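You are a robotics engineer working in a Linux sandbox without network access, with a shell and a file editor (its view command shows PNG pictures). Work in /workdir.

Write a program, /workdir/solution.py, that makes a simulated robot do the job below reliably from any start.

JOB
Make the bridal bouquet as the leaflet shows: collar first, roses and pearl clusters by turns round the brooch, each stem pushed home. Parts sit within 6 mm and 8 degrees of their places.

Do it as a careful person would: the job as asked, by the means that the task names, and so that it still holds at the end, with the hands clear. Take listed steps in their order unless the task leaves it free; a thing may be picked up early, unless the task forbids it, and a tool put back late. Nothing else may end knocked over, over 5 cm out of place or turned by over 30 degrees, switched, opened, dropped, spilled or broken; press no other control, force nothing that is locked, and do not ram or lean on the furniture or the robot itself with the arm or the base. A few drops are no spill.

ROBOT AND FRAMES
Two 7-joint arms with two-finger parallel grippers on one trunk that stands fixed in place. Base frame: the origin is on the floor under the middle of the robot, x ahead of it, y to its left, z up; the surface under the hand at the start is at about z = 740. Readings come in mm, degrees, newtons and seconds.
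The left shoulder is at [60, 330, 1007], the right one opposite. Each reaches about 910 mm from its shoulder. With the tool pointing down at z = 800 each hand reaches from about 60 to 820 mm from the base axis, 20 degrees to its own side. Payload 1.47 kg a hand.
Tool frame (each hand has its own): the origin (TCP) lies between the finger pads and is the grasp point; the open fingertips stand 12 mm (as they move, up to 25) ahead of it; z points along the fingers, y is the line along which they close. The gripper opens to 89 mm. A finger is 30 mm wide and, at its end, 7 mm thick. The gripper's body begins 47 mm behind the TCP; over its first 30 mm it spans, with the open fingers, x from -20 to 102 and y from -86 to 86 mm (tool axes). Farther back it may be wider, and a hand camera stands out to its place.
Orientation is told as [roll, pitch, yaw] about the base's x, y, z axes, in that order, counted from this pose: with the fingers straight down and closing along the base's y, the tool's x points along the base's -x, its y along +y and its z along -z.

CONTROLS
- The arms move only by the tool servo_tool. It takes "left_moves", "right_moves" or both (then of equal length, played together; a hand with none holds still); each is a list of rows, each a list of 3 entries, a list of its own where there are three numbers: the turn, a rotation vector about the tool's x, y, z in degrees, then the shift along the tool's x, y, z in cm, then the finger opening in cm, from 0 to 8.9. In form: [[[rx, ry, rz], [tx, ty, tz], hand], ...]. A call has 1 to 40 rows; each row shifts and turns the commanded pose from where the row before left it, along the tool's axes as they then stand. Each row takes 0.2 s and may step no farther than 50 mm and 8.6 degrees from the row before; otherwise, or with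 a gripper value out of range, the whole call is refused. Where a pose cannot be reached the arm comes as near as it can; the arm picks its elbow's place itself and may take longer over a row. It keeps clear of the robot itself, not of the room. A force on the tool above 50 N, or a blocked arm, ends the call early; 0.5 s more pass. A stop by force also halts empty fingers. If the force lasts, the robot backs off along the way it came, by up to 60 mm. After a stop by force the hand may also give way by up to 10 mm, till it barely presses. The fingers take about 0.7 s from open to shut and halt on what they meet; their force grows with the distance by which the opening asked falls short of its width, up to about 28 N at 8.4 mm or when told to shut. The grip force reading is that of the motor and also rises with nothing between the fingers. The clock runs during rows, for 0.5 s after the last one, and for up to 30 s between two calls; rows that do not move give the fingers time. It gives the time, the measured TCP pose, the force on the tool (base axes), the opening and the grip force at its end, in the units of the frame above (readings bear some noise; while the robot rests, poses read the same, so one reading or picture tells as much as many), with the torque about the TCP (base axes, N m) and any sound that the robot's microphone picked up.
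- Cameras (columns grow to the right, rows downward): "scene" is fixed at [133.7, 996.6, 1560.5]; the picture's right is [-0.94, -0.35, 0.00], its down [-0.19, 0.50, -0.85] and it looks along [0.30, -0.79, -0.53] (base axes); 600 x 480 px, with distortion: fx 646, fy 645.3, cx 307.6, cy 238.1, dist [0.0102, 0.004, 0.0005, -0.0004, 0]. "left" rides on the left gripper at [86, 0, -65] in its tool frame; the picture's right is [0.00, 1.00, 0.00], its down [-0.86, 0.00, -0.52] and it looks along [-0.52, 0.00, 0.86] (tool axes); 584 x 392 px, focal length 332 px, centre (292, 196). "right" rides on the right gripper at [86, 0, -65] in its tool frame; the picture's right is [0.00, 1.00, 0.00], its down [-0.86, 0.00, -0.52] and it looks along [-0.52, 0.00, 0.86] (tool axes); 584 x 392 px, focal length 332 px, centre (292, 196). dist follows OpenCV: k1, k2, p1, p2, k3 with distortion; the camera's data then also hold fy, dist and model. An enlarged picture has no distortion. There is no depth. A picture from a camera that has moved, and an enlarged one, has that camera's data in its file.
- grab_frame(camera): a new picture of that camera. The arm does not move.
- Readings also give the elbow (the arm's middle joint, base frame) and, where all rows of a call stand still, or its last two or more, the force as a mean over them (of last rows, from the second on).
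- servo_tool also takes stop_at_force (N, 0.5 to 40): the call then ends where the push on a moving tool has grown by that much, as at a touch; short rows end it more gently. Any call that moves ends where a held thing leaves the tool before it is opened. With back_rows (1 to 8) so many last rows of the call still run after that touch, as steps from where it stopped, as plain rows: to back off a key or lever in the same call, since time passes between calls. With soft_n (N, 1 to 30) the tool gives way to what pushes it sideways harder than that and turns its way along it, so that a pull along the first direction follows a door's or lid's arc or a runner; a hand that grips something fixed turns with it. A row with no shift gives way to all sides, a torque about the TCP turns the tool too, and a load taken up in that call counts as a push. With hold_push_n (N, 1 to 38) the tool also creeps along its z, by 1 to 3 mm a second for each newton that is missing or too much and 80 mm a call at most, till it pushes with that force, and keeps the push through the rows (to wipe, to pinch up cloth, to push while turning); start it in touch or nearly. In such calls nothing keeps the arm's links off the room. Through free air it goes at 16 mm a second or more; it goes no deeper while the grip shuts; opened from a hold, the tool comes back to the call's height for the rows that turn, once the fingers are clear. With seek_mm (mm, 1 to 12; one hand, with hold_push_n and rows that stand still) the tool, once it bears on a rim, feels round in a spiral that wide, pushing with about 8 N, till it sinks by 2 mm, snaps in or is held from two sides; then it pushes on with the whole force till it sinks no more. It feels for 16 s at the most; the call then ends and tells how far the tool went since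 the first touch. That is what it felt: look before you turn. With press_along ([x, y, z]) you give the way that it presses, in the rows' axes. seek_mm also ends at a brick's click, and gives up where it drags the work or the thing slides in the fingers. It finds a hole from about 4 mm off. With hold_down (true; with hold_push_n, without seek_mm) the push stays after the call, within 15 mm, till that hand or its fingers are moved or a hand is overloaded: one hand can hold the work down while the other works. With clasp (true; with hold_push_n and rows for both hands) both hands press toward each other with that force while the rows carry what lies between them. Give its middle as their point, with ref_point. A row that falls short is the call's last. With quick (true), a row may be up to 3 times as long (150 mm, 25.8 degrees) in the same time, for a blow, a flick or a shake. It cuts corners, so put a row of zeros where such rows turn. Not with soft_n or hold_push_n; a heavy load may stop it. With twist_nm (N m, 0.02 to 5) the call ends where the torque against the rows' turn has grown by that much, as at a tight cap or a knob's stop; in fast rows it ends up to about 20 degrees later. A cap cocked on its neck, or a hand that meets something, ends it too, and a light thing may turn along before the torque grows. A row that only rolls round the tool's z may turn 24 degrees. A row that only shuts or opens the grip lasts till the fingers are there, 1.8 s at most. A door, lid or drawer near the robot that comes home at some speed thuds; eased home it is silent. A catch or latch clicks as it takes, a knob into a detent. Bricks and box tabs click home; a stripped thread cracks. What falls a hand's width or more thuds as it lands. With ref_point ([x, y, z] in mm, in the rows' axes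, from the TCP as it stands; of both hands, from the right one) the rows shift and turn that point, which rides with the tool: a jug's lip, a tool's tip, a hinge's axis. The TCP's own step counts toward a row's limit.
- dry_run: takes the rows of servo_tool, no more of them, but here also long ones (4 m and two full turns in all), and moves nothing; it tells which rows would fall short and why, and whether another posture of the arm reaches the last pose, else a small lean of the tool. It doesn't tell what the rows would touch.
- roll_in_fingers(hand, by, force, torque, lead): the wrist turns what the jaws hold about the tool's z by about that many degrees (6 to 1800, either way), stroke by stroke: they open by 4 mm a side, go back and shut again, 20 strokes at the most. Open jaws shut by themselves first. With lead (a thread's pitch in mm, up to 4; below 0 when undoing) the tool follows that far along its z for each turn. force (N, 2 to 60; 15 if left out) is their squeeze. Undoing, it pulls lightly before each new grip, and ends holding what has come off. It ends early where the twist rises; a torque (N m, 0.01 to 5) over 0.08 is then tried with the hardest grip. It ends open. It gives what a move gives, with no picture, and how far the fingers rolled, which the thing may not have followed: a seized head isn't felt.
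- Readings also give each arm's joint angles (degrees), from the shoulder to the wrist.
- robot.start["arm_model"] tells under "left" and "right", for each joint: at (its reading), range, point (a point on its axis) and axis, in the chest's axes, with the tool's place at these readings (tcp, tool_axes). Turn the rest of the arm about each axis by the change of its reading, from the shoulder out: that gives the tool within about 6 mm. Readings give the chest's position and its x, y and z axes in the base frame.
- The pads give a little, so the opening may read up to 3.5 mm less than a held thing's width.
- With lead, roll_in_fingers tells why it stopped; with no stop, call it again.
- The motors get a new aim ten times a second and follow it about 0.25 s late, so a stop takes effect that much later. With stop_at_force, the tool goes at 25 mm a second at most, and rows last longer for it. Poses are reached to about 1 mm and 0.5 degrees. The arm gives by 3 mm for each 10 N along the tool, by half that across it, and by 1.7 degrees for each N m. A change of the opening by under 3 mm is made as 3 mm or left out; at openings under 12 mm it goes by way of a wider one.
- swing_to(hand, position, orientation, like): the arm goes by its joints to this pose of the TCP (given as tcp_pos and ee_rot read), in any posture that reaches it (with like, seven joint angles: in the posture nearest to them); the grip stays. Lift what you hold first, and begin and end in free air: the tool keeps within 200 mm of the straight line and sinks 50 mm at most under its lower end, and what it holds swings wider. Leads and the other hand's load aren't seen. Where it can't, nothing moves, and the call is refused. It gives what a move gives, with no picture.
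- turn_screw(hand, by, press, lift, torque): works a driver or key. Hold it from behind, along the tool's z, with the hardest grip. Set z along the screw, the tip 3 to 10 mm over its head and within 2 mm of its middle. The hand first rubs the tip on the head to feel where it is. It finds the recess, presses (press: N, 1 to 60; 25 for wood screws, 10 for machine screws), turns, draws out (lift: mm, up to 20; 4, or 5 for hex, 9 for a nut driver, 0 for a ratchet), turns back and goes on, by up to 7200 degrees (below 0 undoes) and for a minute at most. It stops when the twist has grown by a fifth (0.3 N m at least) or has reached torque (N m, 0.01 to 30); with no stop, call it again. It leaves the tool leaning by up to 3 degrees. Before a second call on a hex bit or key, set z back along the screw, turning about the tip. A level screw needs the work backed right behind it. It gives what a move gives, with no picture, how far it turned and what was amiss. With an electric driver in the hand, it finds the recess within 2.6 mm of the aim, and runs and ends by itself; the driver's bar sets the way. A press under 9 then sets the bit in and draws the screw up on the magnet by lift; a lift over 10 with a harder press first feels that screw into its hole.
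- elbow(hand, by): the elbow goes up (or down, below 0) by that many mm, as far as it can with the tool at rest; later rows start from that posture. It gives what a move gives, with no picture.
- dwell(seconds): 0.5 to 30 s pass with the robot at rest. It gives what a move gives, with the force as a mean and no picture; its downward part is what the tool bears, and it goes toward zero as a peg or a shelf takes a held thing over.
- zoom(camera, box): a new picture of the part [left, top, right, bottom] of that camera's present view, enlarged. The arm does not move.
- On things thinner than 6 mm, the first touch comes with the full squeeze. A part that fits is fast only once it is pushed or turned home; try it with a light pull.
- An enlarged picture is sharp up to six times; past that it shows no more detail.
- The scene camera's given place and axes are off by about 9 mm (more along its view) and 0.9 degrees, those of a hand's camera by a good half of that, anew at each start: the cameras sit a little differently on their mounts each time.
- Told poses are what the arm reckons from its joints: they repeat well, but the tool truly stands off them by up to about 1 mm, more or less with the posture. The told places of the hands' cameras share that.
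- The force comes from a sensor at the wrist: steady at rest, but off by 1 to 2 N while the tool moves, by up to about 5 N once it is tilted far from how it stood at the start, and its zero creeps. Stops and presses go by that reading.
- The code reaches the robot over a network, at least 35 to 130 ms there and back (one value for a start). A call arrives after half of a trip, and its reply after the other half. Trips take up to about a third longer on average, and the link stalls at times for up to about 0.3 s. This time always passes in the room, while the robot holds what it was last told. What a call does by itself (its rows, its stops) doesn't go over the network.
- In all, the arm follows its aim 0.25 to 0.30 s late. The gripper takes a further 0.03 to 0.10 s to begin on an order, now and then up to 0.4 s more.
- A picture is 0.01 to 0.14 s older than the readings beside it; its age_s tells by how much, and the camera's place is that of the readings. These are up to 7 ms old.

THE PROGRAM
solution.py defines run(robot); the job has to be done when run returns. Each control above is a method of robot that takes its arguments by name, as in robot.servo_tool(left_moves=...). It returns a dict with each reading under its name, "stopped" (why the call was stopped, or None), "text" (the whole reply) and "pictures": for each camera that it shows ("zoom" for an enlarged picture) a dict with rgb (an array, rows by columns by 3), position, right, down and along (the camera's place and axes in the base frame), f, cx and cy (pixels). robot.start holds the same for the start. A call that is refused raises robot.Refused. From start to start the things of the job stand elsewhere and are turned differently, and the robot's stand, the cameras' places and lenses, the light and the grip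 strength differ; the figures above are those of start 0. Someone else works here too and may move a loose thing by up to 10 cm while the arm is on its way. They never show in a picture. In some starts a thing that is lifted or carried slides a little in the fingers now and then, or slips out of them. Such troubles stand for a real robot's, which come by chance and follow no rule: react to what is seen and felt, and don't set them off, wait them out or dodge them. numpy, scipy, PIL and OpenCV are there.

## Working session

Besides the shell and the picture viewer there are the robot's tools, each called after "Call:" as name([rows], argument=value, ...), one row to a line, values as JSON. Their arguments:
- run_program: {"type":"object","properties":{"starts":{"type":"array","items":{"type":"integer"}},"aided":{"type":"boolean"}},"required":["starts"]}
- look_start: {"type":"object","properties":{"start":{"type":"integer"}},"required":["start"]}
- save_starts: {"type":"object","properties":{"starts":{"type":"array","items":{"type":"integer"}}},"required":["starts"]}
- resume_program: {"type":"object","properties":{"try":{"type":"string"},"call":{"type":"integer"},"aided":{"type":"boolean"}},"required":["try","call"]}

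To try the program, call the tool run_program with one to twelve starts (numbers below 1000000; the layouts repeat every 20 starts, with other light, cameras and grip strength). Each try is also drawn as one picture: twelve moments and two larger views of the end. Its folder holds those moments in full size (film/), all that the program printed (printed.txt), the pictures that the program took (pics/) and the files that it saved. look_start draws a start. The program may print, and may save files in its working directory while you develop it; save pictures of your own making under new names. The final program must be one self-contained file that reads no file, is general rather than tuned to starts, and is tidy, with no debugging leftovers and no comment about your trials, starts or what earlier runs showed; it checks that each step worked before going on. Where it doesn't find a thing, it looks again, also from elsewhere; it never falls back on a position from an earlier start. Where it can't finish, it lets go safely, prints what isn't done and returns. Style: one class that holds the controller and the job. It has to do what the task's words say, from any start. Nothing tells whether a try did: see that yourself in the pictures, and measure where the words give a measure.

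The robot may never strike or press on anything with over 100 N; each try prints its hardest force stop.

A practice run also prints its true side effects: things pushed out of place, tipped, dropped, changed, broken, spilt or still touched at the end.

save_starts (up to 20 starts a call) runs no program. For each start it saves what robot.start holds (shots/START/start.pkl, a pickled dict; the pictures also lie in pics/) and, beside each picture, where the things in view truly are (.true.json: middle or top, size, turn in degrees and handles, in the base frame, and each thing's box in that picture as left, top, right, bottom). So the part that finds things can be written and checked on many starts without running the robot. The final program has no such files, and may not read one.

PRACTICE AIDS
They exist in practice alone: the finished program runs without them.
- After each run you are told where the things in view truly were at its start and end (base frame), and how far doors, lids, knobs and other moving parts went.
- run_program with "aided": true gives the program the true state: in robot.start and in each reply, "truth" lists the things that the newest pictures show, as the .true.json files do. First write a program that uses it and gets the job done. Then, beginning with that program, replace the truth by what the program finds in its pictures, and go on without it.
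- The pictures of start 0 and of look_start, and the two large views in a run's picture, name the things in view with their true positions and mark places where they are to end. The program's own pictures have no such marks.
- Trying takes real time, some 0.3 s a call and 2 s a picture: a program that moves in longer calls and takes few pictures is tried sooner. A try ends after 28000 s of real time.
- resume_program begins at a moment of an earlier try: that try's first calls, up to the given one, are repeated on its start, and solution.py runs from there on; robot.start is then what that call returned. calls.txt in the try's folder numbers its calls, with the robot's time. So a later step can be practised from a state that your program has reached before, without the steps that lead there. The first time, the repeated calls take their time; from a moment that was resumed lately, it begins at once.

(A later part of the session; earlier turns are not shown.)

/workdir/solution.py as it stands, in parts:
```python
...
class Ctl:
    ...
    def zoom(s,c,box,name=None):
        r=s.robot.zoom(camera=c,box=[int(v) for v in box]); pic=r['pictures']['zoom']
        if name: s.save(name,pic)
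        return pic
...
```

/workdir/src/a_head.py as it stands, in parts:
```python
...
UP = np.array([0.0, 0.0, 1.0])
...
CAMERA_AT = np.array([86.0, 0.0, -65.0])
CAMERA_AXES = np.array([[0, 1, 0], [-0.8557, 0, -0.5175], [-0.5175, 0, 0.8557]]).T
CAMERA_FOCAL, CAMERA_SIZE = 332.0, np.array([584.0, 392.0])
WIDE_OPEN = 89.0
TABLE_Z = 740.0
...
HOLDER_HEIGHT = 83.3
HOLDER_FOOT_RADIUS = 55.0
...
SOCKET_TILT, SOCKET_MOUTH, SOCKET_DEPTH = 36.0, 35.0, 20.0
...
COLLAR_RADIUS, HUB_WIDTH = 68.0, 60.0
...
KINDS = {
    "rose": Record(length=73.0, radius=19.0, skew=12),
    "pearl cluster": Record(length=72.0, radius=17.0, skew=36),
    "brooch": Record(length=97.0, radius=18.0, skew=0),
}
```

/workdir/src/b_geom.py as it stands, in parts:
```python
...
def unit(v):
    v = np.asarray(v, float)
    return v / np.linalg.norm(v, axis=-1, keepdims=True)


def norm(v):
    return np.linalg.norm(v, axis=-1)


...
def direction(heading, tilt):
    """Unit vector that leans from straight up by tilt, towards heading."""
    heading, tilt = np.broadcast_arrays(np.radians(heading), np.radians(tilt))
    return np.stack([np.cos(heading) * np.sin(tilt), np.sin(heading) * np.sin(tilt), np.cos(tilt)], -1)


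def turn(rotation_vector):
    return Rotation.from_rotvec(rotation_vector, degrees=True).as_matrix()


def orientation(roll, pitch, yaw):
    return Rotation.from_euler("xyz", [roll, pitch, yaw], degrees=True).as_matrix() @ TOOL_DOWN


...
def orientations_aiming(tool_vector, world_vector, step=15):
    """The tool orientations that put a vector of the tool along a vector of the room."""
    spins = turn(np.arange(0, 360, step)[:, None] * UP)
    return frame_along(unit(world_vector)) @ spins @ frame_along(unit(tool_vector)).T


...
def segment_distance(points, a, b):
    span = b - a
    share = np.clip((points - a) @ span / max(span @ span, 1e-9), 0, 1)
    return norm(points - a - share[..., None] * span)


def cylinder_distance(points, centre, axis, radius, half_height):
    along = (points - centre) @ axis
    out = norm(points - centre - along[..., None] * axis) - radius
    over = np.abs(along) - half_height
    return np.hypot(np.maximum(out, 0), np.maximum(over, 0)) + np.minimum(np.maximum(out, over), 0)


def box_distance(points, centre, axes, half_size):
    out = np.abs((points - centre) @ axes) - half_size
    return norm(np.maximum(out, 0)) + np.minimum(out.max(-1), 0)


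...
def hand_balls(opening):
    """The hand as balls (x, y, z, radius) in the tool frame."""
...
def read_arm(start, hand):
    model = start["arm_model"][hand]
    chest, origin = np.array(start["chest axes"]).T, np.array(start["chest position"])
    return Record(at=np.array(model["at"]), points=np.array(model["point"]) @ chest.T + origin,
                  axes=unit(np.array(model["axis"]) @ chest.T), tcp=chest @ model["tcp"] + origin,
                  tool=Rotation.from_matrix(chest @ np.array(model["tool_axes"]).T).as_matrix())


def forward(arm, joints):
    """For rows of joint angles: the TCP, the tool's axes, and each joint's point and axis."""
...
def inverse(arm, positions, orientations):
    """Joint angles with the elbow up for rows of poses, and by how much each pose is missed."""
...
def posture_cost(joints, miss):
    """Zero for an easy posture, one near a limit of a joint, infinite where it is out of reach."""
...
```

```bash
cd /workdir; cat > src/c_vision.py <<'EOF'


# ---------------------------------------------------------------- pictures

def corrected(view, fix):
    """The view with its camera shifted and turned by fix, along the camera's own axes."""
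    return Record(**{**vars(view), "position": view.position + view.axes @ fix[:3], "axes": view.axes @ turn(fix[3:])})


def project(view, points):
    local = (points - view.position) @ view.axes
    return view.centre + view.focal * local[..., :2] / np.maximum(local[..., 2:], 1.0)


def rays(view, pixels):
    flat = (np.asarray(pixels, float) - view.centre) / view.focal
    return unit(np.concatenate([flat, np.ones_like(flat[..., :1])], -1) @ view.axes.T)


def on_plane(view, pixels, point, normal=UP):
    ray = rays(view, pixels)
    return view.position + ray * ((point - view.position) @ normal / (ray @ normal))[..., None]


def pixels_per_mm(view, point):
    return view.focal / max((point - view.position) @ view.axes[:, 2], 30.0)


def sample(image, pixels):
    return map_coordinates(image, [pixels[..., 1], pixels[..., 0]], order=1)


def blur(image, sigma):
    return cv2.GaussianBlur(image, (0, 0), max(sigma, 0.5))


def disc(diameter):
    size = 2 * int(diameter / 2) + 1
    return cv2.getStructuringElement(cv2.MORPH_ELLIPSE, (size, size))


def tints(view, sigma=0.8):
    """Red, green and blue on a log scale: their differences do not depend on the light's strength."""
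    return np.log(blur(view.rgb.astype(np.float32), sigma) + 16).transpose(2, 0, 1)
EOF
cat > src/g_ctl.py <<'EOF'


# ---------------------------------------------------------------- the robot at work

class Florist:
    """Drives the robot and does the job. A step that fails raises RuntimeError and is tried again."""

    def __init__(self, robot):
        self.robot = robot
        self.reading = robot.start
        self.arms = {hand: read_arm(robot.start, hand) for hand in ("left", "right")}
        self.aim = self.pose()
        self.opening = WIDE_OPEN
        self.camera_fix = {"left": np.zeros(6), "right": np.zeros(6)}
        self.calibrated = set()
        self.table = TABLE_Z
        self.holder = None
        self.collar = None
        self.stand = None
        self.loose = []
        self.placed = {}
        self.load = np.empty((0, 4))

    # ------------------------------------------------------------ moving

    def pose(self, hand="right"):
        return np.array(self.reading[hand + "_tcp_pos"], float), orientation(*self.reading[hand + "_ee_rot"])

    def width(self):
        return self.reading["right_gripper_width"]

    def rows_through(self, poses, step, swing):
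        position, axes = self.aim
        rows = []
        for target, target_axes in poses:
            shift = target - position
            rotation = Rotation.from_matrix(axes.T @ target_axes).as_rotvec(degrees=True)
            count = int(max(1, np.ceil(norm(shift) / step), np.ceil(norm(rotation) / swing)))
            for _ in range(count):
                rows.append([(rotation / count).tolist(), (axes.T @ shift / count / 10).tolist(), self.opening / 10])
                axes = axes @ turn(rotation / count)
            position = target
        return rows

    def move(self, poses, step=40.0, rest=0, **guard):
        """Goes through the poses in straight lines. Returns False if a guard ended the move."""
        rows = self.rows_through(poses + poses[-1:] * rest, step, 8.0)
        for first in range(0, len(rows), 40):
            self.reading = self.robot.servo_tool(right_moves=rows[first:first + 40], **guard)
            stopped = self.reading["stopped"]
            if stopped or "out of reach" in self.reading["text"]:
                self.aim = self.pose()
                if guard and stopped and "force" in stopped:
                    return False
                raise RuntimeError(stopped or "a pose was out of reach")
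        self.aim = poses[-1]
        return True

    def shift(self, offset, step=20.0, **guard):
        return self.move([(self.aim[0] + offset, self.aim[1])], step, **guard)

    def settle_at(self, position, axes):
        """Goes to a nearby pose and takes out what the readings show to be left over."""
        self.move([(position, axes)], 10.0, rest=1)
        for _ in range(2):
            reached, reached_axes = self.pose()
            if norm(position - reached) < 0.5:
                break
            self.move([(self.aim[0] + position - reached, axes @ reached_axes.T @ self.aim[1])], 10.0, rest=1)

    def set_fingers(self, opening):
        self.opening = opening
        self.move([self.aim])

    def in_reach(self, poses):
        thinned = poses[::-int(np.ceil(len(poses) / 38))][::-1]
        return "fall short" not in self.robot.dry_run(right_moves=self.rows_through(thinned, 1e4, 1e4))["text"]

    # ------------------------------------------------------------ keeping clear

    def room_distance(self, points, ignore=None):
        """How far each point is from the nearest thing that the robot knows of."""
        height = points[..., 2] - self.table
        distances, back = [height], []
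        for stem in self.loose + list(self.placed.values()):
            back.append(stem.head[0] + 20)
            if stem is not ignore:
                distances.append(norm(points - stem.head) - KINDS[stem.kind].radius - 1)
                distances.append(segment_distance(points, stem.tip, stem.head) - 3)
        if self.stand:
            distances.append(box_distance(points, self.stand.centre, self.stand.axes, self.stand.half_size))
            back.append(self.stand.centre[0] + np.abs(self.stand.axes[0]) @ self.stand.half_size)
        if self.collar is not None and self.collar is not ignore:
            distances.append(cylinder_distance(points, self.collar[:3] - 2 * UP, collar_axis(self.collar), COLLAR_RADIUS, 11))
        if self.holder:
            for radius, low, high in ((HOLDER_FOOT_RADIUS, -HOLDER_HEIGHT, -72), (18, -72, 0), (32, -4, SOCKET_MOUTH)):
                distances.append(cylinder_distance(points, self.holder.centre + (low + high) / 2 * UP, UP, radius, (high - low) / 2))
            # The leaflet leans back somewhere behind the work; all of that space is left alone.
            slope = 0.9 * (max(back + [self.holder.centre[0] + HOLDER_FOOT_RADIUS]) + 15 + 0.5 * height - points[..., 0])
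            distances.append(np.max([slope, height - 270, self.holder.centre[1] - 150 - points[..., 1]], 0))
        return np.min(distances, 0)

    def robot_distance(self, points):
        """How far each point is from the left arm and from the right arm's own base."""
        tcp, _, joints, _ = forward(self.arms["left"], np.array([self.reading["left_joint angles"]]))
        chain = [joints[0, 0] - 270 * UP, *joints[0, [0, 2, 3, 4, 6]], tcp[0]]
        shoulder = self.arms["right"].points[0]
        links = list(zip(chain, chain[1:])) + [(shoulder - 270 * UP, shoulder)]
        return np.min([segment_distance(points, a, b) for a, b in links], 0) - 95

    def clearance(self, positions, orientations, opening=None, ignore=None, loaded=True):
        """For rows of poses: the least gap between the hand, with what it holds, and anything else."""
        if opening is None:
            opening = max(self.width(), self.opening)
        balls = np.vstack([hand_balls(opening), self.load]) if loaded else hand_balls(opening)
        points = positions[:, None] + balls[:, :3] @ orientations.transpose(0, 2, 1)
        large = balls[:, 3] > 20
        return np.minimum((self.room_distance(points, ignore) - balls[:, 3]).min(1),
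                          (self.robot_distance(points[:, large]) - balls[large, 3]).min(1))

    def route_to(self, position, axes):
        """A way to the pose over the top of things, turning as the joints would; None if there is none."""
        start, start_axes = self.aim
        ends, ends_axes = np.array([start, position]), np.array([start_axes, axes])
        joints, _ = inverse(self.arms["right"], ends, ends_axes)
        joints[0, 6] += 360 * np.round((self.reading["right_joint angles"][6] - joints[0, 6]) / 360)
        count = int(max(np.abs(joints[1] - joints[0]).max() / 6.5, norm(position - start) / 35)) + 1
        shares = np.arange(count + 1)[:, None] / count
        turning = forward(self.arms["right"], joints[0] + shares * (joints[1] - joints[0]))[1]
        turning[0], turning[-1] = start_axes, axes
        wanted = min(20.0, self.clearance(ends, ends_axes).min() - 3)
        for level in ends[:, 2].min() + np.array([0, 30, 60, 100, 150, 200, 260]):
            raised = np.column_stack([ends[:, :2], np.maximum(ends[:, 2], level)])
            across = raised[0] + shares * (raised[1] - raised[0])
            uprights = np.linspace(ends, raised, 6).reshape(-1, 3)
            if (self.clearance(across, turning).min() > max(wanted, 12.0)
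                    and self.clearance(uprights, np.tile(ends_axes, (6, 1, 1))).min() > wanted):
                way = list(zip(across, turning))
                way = way[:1] + way if level > start[2] else way[1:]
                return way + [way[-1], (position, axes)] if level > position[2] else way
        return None

    def visit(self, positions, orientations, cost=0.0, then=None):
        """Goes to the best of the poses offered and tells which it was.

        then(index) gives poses that have to be in reach from there as well.
        """
        joints, miss = inverse(self.arms["right"], positions, orientations)
        now = np.array(self.reading["right_joint angles"])
        gap = self.clearance(positions, orientations)
        cost = (cost + posture_cost(joints, miss) + np.abs(joints - now)[:, 4:].sum(1) / 400
                + np.where(gap > 3, np.maximum(25 - gap, 0) / 50, np.inf))
        for index in np.argsort(cost)[:12]:
            way = np.isfinite(cost[index]) and self.route_to(positions[index], orientations[index])
            if way and self.in_reach(way + (then(index) if then else [])):
                self.move(way, rest=1)
                return index
        raise RuntimeError("no way leads to the pose that is needed")

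    # ------------------------------------------------------------ looking

    def picture(self, hand="right", target=None, field=None):
        """A picture from a hand's camera, enlarged to be field mm high at the target if that is given."""
        if target is None:
            reply = self.robot.grab_frame(camera=hand)
        else:
            position, axes = self.pose(hand)
            whole = corrected(Record(position=position + axes @ CAMERA_AT, axes=axes @ CAMERA_AXES,
                                     focal=CAMERA_FOCAL, centre=CAMERA_SIZE / 2), self.camera_fix[hand])
            half = CAMERA_SIZE / 2 * np.clip(field * pixels_per_mm(whole, target) / CAMERA_SIZE[1], 1 / 6, 0.98)
            middle = np.clip(project(whole, target), half, CAMERA_SIZE - half)
            reply = self.robot.zoom(camera=hand, box=np.round([*(middle - half), *(middle + half)]).astype(int).tolist())
        if "right_tcp_pos" in reply:
            self.reading = reply
        shot = reply["pictures"][hand if target is None else "zoom"]
        view = Record(rgb=shot["rgb"], position=np.array(shot["position"], float), focal=shot["f"],
                      axes=np.column_stack([shot["right"], shot["down"], shot["along"]]),
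                      centre=np.array([shot["cx"], shot["cy"]]) - 0.5)
        return corrected(view, self.camera_fix[hand])

    def look_at(self, target, heading, tilt, distance, field=None, sight=CAMERA_AXES[:, 2]):
        """A picture of the target from about that side, with the camera's line of sight tilted so far.

        sight is the direction in the tool frame in which the target is to appear.
        """
        positions, orientations, cost = [], [], []
        for aside, steeper, farther in ((0, 0, 0), (-20, 0, 0), (20, 0, 0), (0, 10, 0), (0, 0, 60), (-45, 10, 30),
                                        (45, 10, 30), (0, 25, 80)):
            line = -direction(heading + aside + 180, tilt - steeper)
            options = orientations_aiming(sight, line)
            options = options[options[:, 2, 2] < -0.5]
            positions.append(target - (distance + farther) * line - options @ CAMERA_AT)
            orientations.append(options)
            cost.append(abs(aside) / 40 + steeper / 15 + farther / 100 + 1 + options[:, 2, 2])
        self.visit(np.vstack(positions), np.vstack(orientations), np.concatenate(cost))
        return self.picture("right", target if field else None, field)

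    def park_left_hand(self):
        """Sets the left hand aside, with its camera looking level across the table."""
        self.reading = self.robot.swing_to(hand="left", position=[440.0, 460.0, 1060.0], orientation=[0.0, -55.0, -90.0],
                                           like=[-42.0, 6.0, 0.0, 100.0, 42.0, 116.0, 50.0])
EOF
cat > dev/collect.py <<'EOF'

import pickle
from PIL import Image
def collar_axis(c): return turn([c[3],c[4],0])@UP
def run(robot):
    f=Florist(robot); T={t['name']:t for t in robot.start['truth']}
    out={}
    def keep(name,v):
        v.tool=f.pose(); out[name]=v; print(name,f.reading['time_s'],np.round(f.pose()[0]),np.round(f.reading['right_ee_rot']),np.round(f.reading['right_joint angles']), np.round(f.pose()[1].T@(v.position-f.pose()[0]),1))
    f.park_left_hand(); print(f.reading['left_joint angles'])
    keep('ovc',f.look_at(np.array([460,-390,760.]),0,20,380))
    keep('ovh',f.look_at(np.array([470,-130,780.]),0,20,360))
    for t in f.reading.get('truth',[]): T[t['name']]=t
    C=np.array(T['pearl collar']['centre']); H=np.array(T['bouquet holder']['centre']); S=np.array(T['stem stand']['centre'])
    f.holder=Record(centre=H+[0,0,24]); f.collar=np.r_[C,0,0,0]
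    for k,(yaw,lean) in enumerate([(-50,(0,-5)),(-130,(0,45)),(-210,(0,0)),(-270,(0,35))]):
        O=[];cost=[];P=[]
        for dy in (-30,-15,0,15,30):
          for dp in (-15,0,15):
           for dr in (-15,0,15):
            for dist in (220,280):
              R=orientation(lean[0]+dr,lean[1]+dp,yaw+dy); O.append(R); P.append(C-dist*R@CAMERA_AXES[:,2]-R@CAMERA_AT); cost.append(abs(dy)/60+abs(dp)/30+abs(dr)/40+(dist-220)/200)
        f.visit(np.array(P),np.array(O),np.array(cost)); keep(f'cal{k}',f.picture('right',C,150))
    keep('htop',f.look_at(H+[0,0,50],0,0,180,90))
    for k,hd in enumerate((90,45,0,-40)):
        keep(f'st{k}',f.look_at(S+[0,-25,30],hd,42,390,300))
    pickle.dump({k:vars(v) for k,v in out.items()},open('views.pkl','wb'))
EOF
cat src/a_head.py src/b_geom.py src/c_vision.py src/g_ctl.py dev/collect.py > solution.py; python3 -c "import solution"
```

```text
(no output)
```

Call:
run_program(starts=[0,1], aided=true)

```text
start 0: the program ran to its end; ended at 47 s after 34 calls; force stops 0; side effects: none; picture: runs/007_start0/film.png
truly, at the start (base frame, mm): bouquet holder middle [565.0, -83.0, 799.0], turned -168.0 degrees; pearl collar middle [513.0, -366.0, 761.0], turned 55.0 degrees; satin rose middle [494.0, 230.0, 788.0], turned -90.0 degrees; pearl cluster middle [419.0, 165.0, 791.0], turned -90.0 degrees; satin rose middle [533.0, 64.0, 766.0], turned -42.0 degrees; pearl cluster middle [494.0, 166.0, 791.0], turned -90.0 degrees; satin rose middle [419.0, 99.0, 788.0], turned -90.0 degrees; pearl cluster middle [419.0, 231.0, 791.0], turned -90.0 degrees; diamond brooch middle [572.0, 164.0, 797.0], turned -90.0 degrees; stem stand middle [495.0, 165.0, 753.0], turned -90.0 degrees; collar stand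 middle [568.0, -367.0, 745.0], turned -110.0 degrees; bouquet leaflet middle [778.0, 141.0, 873.0], turned -98.0 degrees
truly, at the end (base frame, mm): bouquet holder middle [565.0, -83.0, 799.0], turned -168.0 degrees; pearl collar middle [513.0, -366.0, 761.0], turned 55.0 degrees; satin rose middle [494.0, 230.0, 788.0], turned -90.0 degrees; pearl cluster middle [419.0, 165.0, 791.0], turned -90.0 degrees; satin rose middle [533.0, 64.0, 766.0], turned -42.0 degrees; pearl cluster middle [494.0, 166.0, 791.0], turned -90.0 degrees; satin rose middle [419.0, 99.0, 788.0], turned -90.0 degrees; pearl cluster middle [419.0, 231.0, 791.0], turned -90.0 degrees; diamond brooch middle [572.0, 164.0, 797.0], turned -90.0 degrees; stem stand middle [495.0, 165.0, 753.0], turned -90.0 degrees
[-33.4, 8.6, -10.4, 101.5, 40.4, 109.9, 45.9]
ovc 7.8 [ 364. -431. 1023.] [ 23.  29. -78.] [  -5.  -36.  -31.  142.   20.   72. -133.] [ 86.7  -0.6 -64.7]
ovh 10.6 [ 408. -158. 1035.] [ 14.  16. -39.] [  19.  -21.   -4.  129.   22.   70. -131.] [ 86.8  -0.3 -64.9]
cal0 13.2 [ 488. -337.  881.] [  0.  -5. -50.] [   7.   -3.   -6.  136.   -6.   44. -125.] [ 86.9  -0.2 -64.9]
cal1 18.6 [ 469. -418.  868.] [  -0.   45. -130.] [  -8.   -1.  -22.  144.   64.   50. -129.] [ 86.6  -0.6 -65. ]
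cal2 24.3 [ 537. -380.  884.] [ -0.  -0. 150.] [ 11.   8. -18. 122.   3.  50.  22.] [ 85.8  -0.  -65.3]
cal3 28.7 [ 513. -319.  878.] [-0. 35. 90.] [ 34.  11. -18. 123. -35.  62. 126.] [ 86.5   0.4 -65.2]
htop 31.2 [545. -48. 929.] [  0.  31. 120.] [ 45.  24.  -4.  95. -31.  71. 114.] [ 86.3   0.5 -65.5]
st0 33.6 [ 495.  -24. 1025.] [  0. -11.  90.] [ 34.   6.  -3. 102.  11.  67. 118.] [ 86.3   0.5 -65.2]
st1 35.6 [ 413.   -5. 1023.] [-13.  -9.  82.] [ 40. -11.   5. 124.  -5.  52. 146.] [ 86.3   0.7 -65.4]
st2 44.3 [ 329.  130. 1024.] [ 10. -10. -13.] [  54.    1.    8.  110.   -8.   57. -102.] [ 86.8  -0.4 -65. ]
st3 46.9 [ 363.  240. 1025.] [  8. -10. -50.] [ 67.  34.  -0.  61. -12.  82. -63.] [ 86.5  -0.5 -65.4]

start 1: the program ran to its end; ended at 50 s after 35 calls; force stops 0; side effects: none; picture: runs/007_start1/film.png
truly, at the start (base frame, mm): bouquet holder middle [514.0, -160.0, 799.0], turned -37.0 degrees; pearl collar middle [524.0, -471.0, 758.0], turned 26.0 degrees; satin rose middle [444.0, 129.0, 788.0], turned -90.0 degrees; pearl cluster middle [369.0, 65.0, 791.0], turned -90.0 degrees; satin rose middle [444.0, -1.0, 788.0], turned -90.0 degrees; pearl cluster middle [444.0, 66.0, 791.0], turned -90.0 degrees; satin rose middle [370.0, -1.0, 788.0], turned -90.0 degrees; pearl cluster middle [369.0, 130.0, 791.0], turned -90.0 degrees; diamond brooch middle [522.0, 64.0, 797.0], turned -90.0 degrees; stem stand middle [445.0, 65.0, 753.0], turned -90.0 degrees; collar stand middle [512.0, -373.0, 745.0], turned -65.0 degrees; bouquet leaflet middle [799.0, 56.0, 873.0], turned -103.0 degrees
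truly, at the end (base frame, mm): bouquet holder middle [514.0, -160.0, 799.0], turned -37.0 degrees; pearl collar middle [524.0, -471.0, 758.0], turned 26.0 degrees; satin rose middle [444.0, 129.0, 788.0], turned -90.0 degrees; pearl cluster middle [369.0, 65.0, 791.0], turned -90.0 degrees; satin rose middle [444.0, -1.0, 788.0], turned -90.0 degrees; pearl cluster middle [444.0, 66.0, 791.0], turned -90.0 degrees; satin rose middle [370.0, -1.0, 788.0], turned -90.0 degrees; pearl cluster middle [369.0, 130.0, 791.0], turned -90.0 degrees; diamond brooch middle [522.0, 64.0, 797.0], turned -90.0 degrees; stem stand middle [445.0, 65.0, 753.0], turned -90.0 degrees
[-36.5, 8.5, -7.0, 101.4, 40.0, 109.7, 46.0]
ovc 9.6 [ 364. -430. 1023.] [ 23.  29. -78.] [  32.  -63.  -55.  142.  -14.   70. -101.] [ 86.1   0.  -65.4]
ovh 12.4 [ 407. -158. 1034.] [ 15.  16. -39.] [  73.  -35.  -48.  131.   -6.   66. -108.] [ 86.2  -0.8 -65.5]
cal0 15.4 [ 499. -442.  878.] [  0.  -5. -50.] [  83.  -13.  -95.  132.  -22.   45. -127.] [ 86.1  -0.7 -64.6]
cal1 20.4 [ 480. -523.  864.] [  -0.   45. -130.] [  66.  -36. -104.  132.   16.   40. -104.] [ 86.2   0.2 -65.2]
cal2 26.0 [ 548. -485.  881.] [ -0.   0. 150.] [ 125.  -17. -140.  115.  -14.   53.   22.] [ 86.3   0.7 -65.3]
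cal3 30.4 [ 524. -423.  875.] [-0. 35. 90.] [ 145.  -13. -141.  124.  -51.   61.  126.] [ 86.7   0.2 -64.7]
htop 33.2 [ 494. -125.  929.] [  0.  31. 120.] [ 158.  -16. -114.  116.  -48.   73.  125.] [ 86.9   0.3 -64.7]
st0 36.0 [ 455. -125. 1024.] [ 10. -10.  77.] [ 130.   12. -115.  112.   24.   78.  110.] [ 86.6   0.2 -65.1]
st1 37.8 [ 372. -108. 1025.] [ -3. -11.  68.] [ 148.   46. -132.  133.   42.   76.  112.] [ 86.7  -0.2 -65.1]
st2 47.5 [ 280.   40. 1025.] [ -0. -11.   0.] [ 165.   38. -117.  122.   27.   71. -143.] [ 86.2  -0.5 -64.8]
st3 49.7 [ 320.  147. 1025.] [ -2. -11. -37.] [ 120.   44.  -83.   84.   32.   89. -103.] [ 85.9  -0.6 -64.7]
```

```bash
cd /workdir; ls runs; cat runs/007*/printed.txt | cut -c1-200
```

```text
002_start4
003_start4
004_start4
005_start4
006_start4
007_start0
007_start1
[-33.4, 8.6, -10.4, 101.5, 40.4, 109.9, 45.9]
ovc 7.8 [ 364. -431. 1023.] [ 23.  29. -78.] [  -5.  -36.  -31.  142.   20.   72. -133.] [ 86.7  -0.6 -64.7]
ovh 10.6 [ 408. -158. 1035.] [ 14.  16. -39.] [  19.  -21.   -4.  129.   22.   70. -131.] [ 86.8  -0.3 -64.9]
cal0 13.2 [ 488. -337.  881.] [  0.  -5. -50.] [   7.   -3.   -6.  136.   -6.   44. -125.] [ 86.9  -0.2 -64.9]
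cal1 18.6 [ 469. -418.  868.] [  -0.   45. -130.] [  -8.   -1.  -22.  144.   64.   50. -129.] [ 86.6  -0.6 -65. ]
cal2 24.3 [ 537. -380.  884.] [ -0.  -0. 150.] [ 11.   8. -18. 122.   3.  50.  22.] [ 85.8  -0.  -65.3]
cal3 28.7 [ 513. -319.  878.] [-0. 35. 90.] [ 34.  11. -18. 123. -35.  62. 126.] [ 86.5   0.4 -65.2]
htop 31.2 [545. -48. 929.] [  0.  31. 120.] [ 45.  24.  -4.  95. -31.  71. 114.] [ 86.3   0.5 -65.5]
st0 33.6 [ 495.  -24. 1025.] [  0. -11.  90.] [ 34.   6.  -3. 102.  11.  67. 118.] [ 86.3   0.5 -65.2]
st1 35.6 [ 413.   -5. 1023.] [-13.  -9.  82.] [ 40. -11.   5. 124.  -5.  52. 146.] [ 86.3   0.7 -65.4]
st2 44.3 [ 329.  130. 1024.] [ 10. -10. -13.] [  54.    1.    8.  110.   -8.   57. -102.] [ 86.8  -0.4 -65. ]
st3 46.9 [ 363.  240. 1025.] [  8. -10. -50.] [ 67.  34.  -0.  61. -12.  82. -63.] [ 86.5  -0.5 -65.4]
[-36.5, 8.5, -7.0, 101.4, 40.0, 109.7, 46.0]
ovc 9.6 [ 364. -430. 1023.] [ 23.  29. -78.] [  32.  -63.  -55.  142.  -14.   70. -101.] [ 86.1   0.  -65.4]
ovh 12.4 [ 407. -158. 1034.] [ 15.  16. -39.] [  73.  -35.  -48.  131.   -6.   66. -108.] [ 86.2  -0.8 -65.5]
cal0 15.4 [ 499. -442.  878.] [  0.  -5. -50.] [  83.  -13.  -95.  132.  -22.   45. -127.] [ 86.1  -0.7 -64.6]
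cal1 20.4 [ 480. -523.  864.] [  -0.   45. -130.] [  66.  -36. -104.  132.   16.   40. -104.] [ 86.2   0.2 -65.2]
cal2 26.0 [ 548. -485.  881.] [ -0.   0. 150.] [ 125.  -17. -140.  115.  -14.   53.   22.] [ 86.3   0.7 -65.3]
cal3 30.4 [ 524. -423.  875.] [-0. 35. 90.] [ 145.  -13. -141.  124.  -51.   61.  126.] [ 86.7   0.2 -64.7]
htop 33.2 [ 494. -125.  929.] [  0.  31. 120.] [ 158.  -16. -114.  116.  -48.   73.  125.] [ 86.9   0.3 -64.7]
st0 36.0 [ 455. -125. 1024.] [ 10. -10.  77.] [ 130.   12. -115.  112.   24.   78.  110.] [ 86.6   0.2 -65.1]
st1 37.8 [ 372. -108. 1025.] [ -3. -11.  68.] [ 148.   46. -132.  133.   42.   76.  112.] [ 86.7  -0.2 -65.1]
st2 47.5 [ 280.   40. 1025.] [ -0. -11.   0.] [ 165.   38. -117.  122.   27.   71. -143.] [ 86.2  -0.5 -64.8]
st3 49.7 [ 320.  147. 1025.] [ -2. -11. -37.] [ 120.   44.  -83.   84.   32.   89. -103.] [ 85.9  -0.6 -64.7]
```

```bash
cd /workdir; ls; ls dev src runs; cat src/a_head.py src/b_geom.py
```

```text
dev
pics
runs
shots
solution.py
src
start0
dev:
base.py
cal1.py
cal2.py
collect.py
e1.py
e2.py
e3.py
e4.py
e5.py
hm.py
hm2.py
hm3.py
kin.py
mont.py
mot.py
r1.py
r2.py
st4.py
x4.npy

runs:
002_start4
003_start4
004_start4
005_start4
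006_start4
007_start0
007_start1

src:
a_head.py
b_geom.py
c_vision.py
g_ctl.py
"""Makes the bridal bouquet in the leaflet's order: collar, three roses, three pearl clusters, brooch.

The right hand does the work and finds things with its own camera. The left hand stands aside;
its camera gives a second view of each held stem. Lengths are in mm, angles in degrees.
"""
from types import SimpleNamespace as Record

import cv2
import numpy as np
from scipy.ndimage import map_coordinates
from scipy.optimize import least_squares, minimize
from scipy.spatial.transform import Rotation

UP = np.array([0.0, 0.0, 1.0])
TOOL_DOWN = np.diag([-1.0, 1.0, -1.0])
CAMERA_AT = np.array([86.0, 0.0, -65.0])
CAMERA_AXES = np.array([[0, 1, 0], [-0.8557, 0, -0.5175], [-0.5175, 0, 0.8557]]).T
CAMERA_FOCAL, CAMERA_SIZE = 332.0, np.array([584.0, 392.0])
WIDE_OPEN = 89.0
TABLE_Z = 740.0

# The holder is located by the point where its sockets' axes meet.
HOLDER_HEIGHT = 83.3
HOLDER_FOOT_RADIUS = 55.0
LEDGE_RADIUS, LEDGE_RISE = 31.25, 5.0
SOCKET_TILT, SOCKET_MOUTH, SOCKET_DEPTH = 36.0, 35.0, 20.0
MOUTH_RADII = (6.33, 4.93)

# The collar is located by the middle of its ring of red beads.
BEAD_COUNT, BEAD_RING, BEAD_SIZE = 28, 50.0, 3.6
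BEAD_RISE = 13.8
COLLAR_RADIUS, HUB_WIDTH = 68.0, 60.0

STAND_HEIGHT = 26.0
STAND_HOLE_DEPTH = 20.0
STEM_WIDTH = 4.7
# For each kind of stem: from its tip to the middle of its head, the head's radius, and how far
# the stem may point towards one finger when the head is gripped.
KINDS = {
    "rose": Record(length=73.0, radius=19.0, skew=12),
    "pearl cluster": Record(length=72.0, radius=17.0, skew=36),
    "brooch": Record(length=97.0, radius=18.0, skew=0),
}


# ---------------------------------------------------------------- geometry

def unit(v):
    v = np.asarray(v, float)
    return v / np.linalg.norm(v, axis=-1, keepdims=True)


def norm(v):
    return np.linalg.norm(v, axis=-1)


def angle_between(a, b):
    return np.degrees(np.arccos(np.clip(np.sum(unit(a) * unit(b), axis=-1), -1, 1)))


def direction(heading, tilt):
    """Unit vector that leans from straight up by tilt, towards heading."""
    heading, tilt = np.broadcast_arrays(np.radians(heading), np.radians(tilt))
    return np.stack([np.cos(heading) * np.sin(tilt), np.sin(heading) * np.sin(tilt), np.cos(tilt)], -1)


def turn(rotation_vector):
    return Rotation.from_rotvec(rotation_vector, degrees=True).as_matrix()


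def orientation(roll, pitch, yaw):
    return Rotation.from_euler("xyz", [roll, pitch, yaw], degrees=True).as_matrix() @ TOOL_DOWN


def frame_along(axis):
    """A rotation whose z is the given axis."""
    side = unit(np.cross(axis, [1.0, 0, 0] if abs(axis[0]) < 0.9 else [0, 1.0, 0]))
    return np.column_stack([np.cross(side, axis), side, axis])


def orientations_aiming(tool_vector, world_vector, step=15):
    """The tool orientations that put a vector of the tool along a vector of the room."""
    spins = turn(np.arange(0, 360, step)[:, None] * UP)
    return frame_along(unit(world_vector)) @ spins @ frame_along(unit(tool_vector)).T


def circle(centre, axis, radius, count, phase=0.0):
    return centre + radius * direction(phase + np.arange(count) * 360 / count, 90) @ frame_along(axis).T


def segment_distance(points, a, b):
    span = b - a
    share = np.clip((points - a) @ span / max(span @ span, 1e-9), 0, 1)
    return norm(points - a - share[..., None] * span)


def cylinder_distance(points, centre, axis, radius, half_height):
    along = (points - centre) @ axis
    out = norm(points - centre - along[..., None] * axis) - radius
    over = np.abs(along) - half_height
    return np.hypot(np.maximum(out, 0), np.maximum(over, 0)) + np.minimum(np.maximum(out, over), 0)


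def box_distance(points, centre, axes, half_size):
    out = np.abs((points - centre) @ axes) - half_size
    return norm(np.maximum(out, 0)) + np.minimum(out.max(-1), 0)


def fingertip_reach(opening):
    """How far the fingertips stand ahead of the TCP; they swing forward as they close."""
    return np.interp(opening, [0, 20, 37, 60, 75, 89], [24.5, 25, 24.2, 21, 17, 12])


def hand_balls(opening):
    """The hand as balls (x, y, z, radius) in the tool frame."""
    tip, pad = fingertip_reach(opening), opening / 2
    finger = [(x, pad + 3.5, tip - back, 3.5) for x in (-11.5, -4, 4, 11.5) for back in (3.5, 9)]
    finger += [(x, pad + 7, tip - back, 7.5) for x in (-8, 8) for back in (18, 27, 36)]
    finger += [(0, pad + 4, tip - 46, 14), (0, 38 + 0.35 * opening, tip - 60, 11),
               (0, 45 + 0.37 * opening, tip - 75, 12)]
    half = finger + [(0, y, z, r) for y in (11, 33) for z, r in ((-67, 23), (-92, 26))] + [(0, 16, -125, 36)]
    middle = [(0, 0, -170, 45), (0, 0, -220, 50), (-46, 0, -100, 24), (86, 0, -70, 21), (58, 0, -95, 11)]
    return np.vstack([half, np.array(half) * [1, -1, 1, 1], middle])


def stem_balls(stem):
    shaft = [np.append(stem.tip + along * stem.axis, 3.0) for along in np.arange(2, KINDS[stem.kind].length, 9)]
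    return np.array(shaft + [np.append(stem.head, KINDS[stem.kind].radius)])


def make_stem(kind, tip, axis):
    """A stem's axis runs from its tip to its head."""
    return Record(kind=kind, tip=tip, axis=axis, head=tip + KINDS[kind].length * axis)


def carried(stem, position, axes):
    """The stem, given in the tool frame, as it stands in the room at that pose of the tool."""
    return make_stem(stem.kind, position + axes @ stem.tip, axes @ stem.axis)


# ---------------------------------------------------------------- the arms' joints

def read_arm(start, hand):
    model = start["arm_model"][hand]
    chest, origin = np.array(start["chest axes"]).T, np.array(start["chest position"])
    return Record(at=np.array(model["at"]), points=np.array(model["point"]) @ chest.T + origin,
                  axes=unit(np.array(model["axis"]) @ chest.T), tcp=chest @ model["tcp"] + origin,
                  tool=Rotation.from_matrix(chest @ np.array(model["tool_axes"]).T).as_matrix())


def forward(arm, joints):
    """For rows of joint angles: the TCP, the tool's axes, and each joint's point and axis."""
    count = len(joints)
    rotation, shift = np.tile(np.eye(3), (count, 1, 1)), np.zeros((count, 3))
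    points, axes = np.empty((count, 7, 3)), np.empty((count, 7, 3))
    change = np.radians(joints - arm.at)[..., None, None]
    for j in range(7):
        points[:, j], axes[:, j] = rotation @ arm.points[j] + shift, rotation @ arm.axes[j]
        cross = np.cross(np.eye(3), arm.axes[j])
        rotation = rotation @ (np.eye(3) + np.sin(change[:, j]) * cross + (1 - np.cos(change[:, j])) * (cross @ cross))
        shift = points[:, j] - rotation @ arm.points[j]
    return rotation @ arm.tcp + shift, rotation @ arm.tool, points, axes


def inverse(arm, positions, orientations):
    """Joint angles with the elbow up for rows of poses, and by how much each pose is missed."""
    free, scale = [0, 1, 3, 4, 5], 300.0
    wrist = positions - 250 * orientations[:, :, 2] - arm.points[0]
    joints = np.tile([0.0, 0, 0, 100, 0, 80, 0], (len(positions), 1))
    joints[:, 0] = np.degrees(np.arctan2(wrist[:, 1], wrist[:, 0])) * arm.axes[0][2]
    for _ in range(14):
        tcp, tool, points, axes = forward(arm, joints)
        miss = np.hstack([(positions - tcp) / scale, orientations[:, :, 2] - tool[:, :, 2]])
        slopes = np.concatenate([np.cross(axes, tcp[:, None] - points) / scale,
                                 np.cross(axes, tool[:, None, :, 2])], 2)[:, free]
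        step = np.linalg.solve(slopes @ slopes.transpose(0, 2, 1) + 1e-3 * np.eye(5), slopes @ miss[..., None])[..., 0]
        joints[:, free] += np.degrees(step / np.maximum(1, np.abs(step).max(1, keepdims=True) / 0.4))
    now, wanted = tool[:, :, 0], orientations[:, :, 0]
    joints[:, 6] = np.degrees(np.arctan2(np.sum(np.cross(now, wanted) * axes[:, 6], 1), np.sum(now * wanted, 1)))
    return joints, norm(miss) * scale


def posture_cost(joints, miss):
    """Zero for an easy posture, one near a limit of a joint, infinite where it is out of reach."""
    easy_low = np.array([-90, -35, -1, 60, -70, 35, -135])
    easy_high = np.array([110, 50, 1, 140, 70, 125, 135])
    hard_low = np.array([-130, -70, -2, 35, -115, 8, -171])
    hard_high = np.array([150, 85, 2, 163, 115, 160, 171])
    strain = np.maximum((easy_low - joints) / (easy_low - hard_low), (joints - easy_high) / (hard_high - easy_high))
    return np.where((miss < 1.5) & (strain.max(1) < 1), np.sum(np.maximum(strain, 0) ** 2, 1), np.inf)
```

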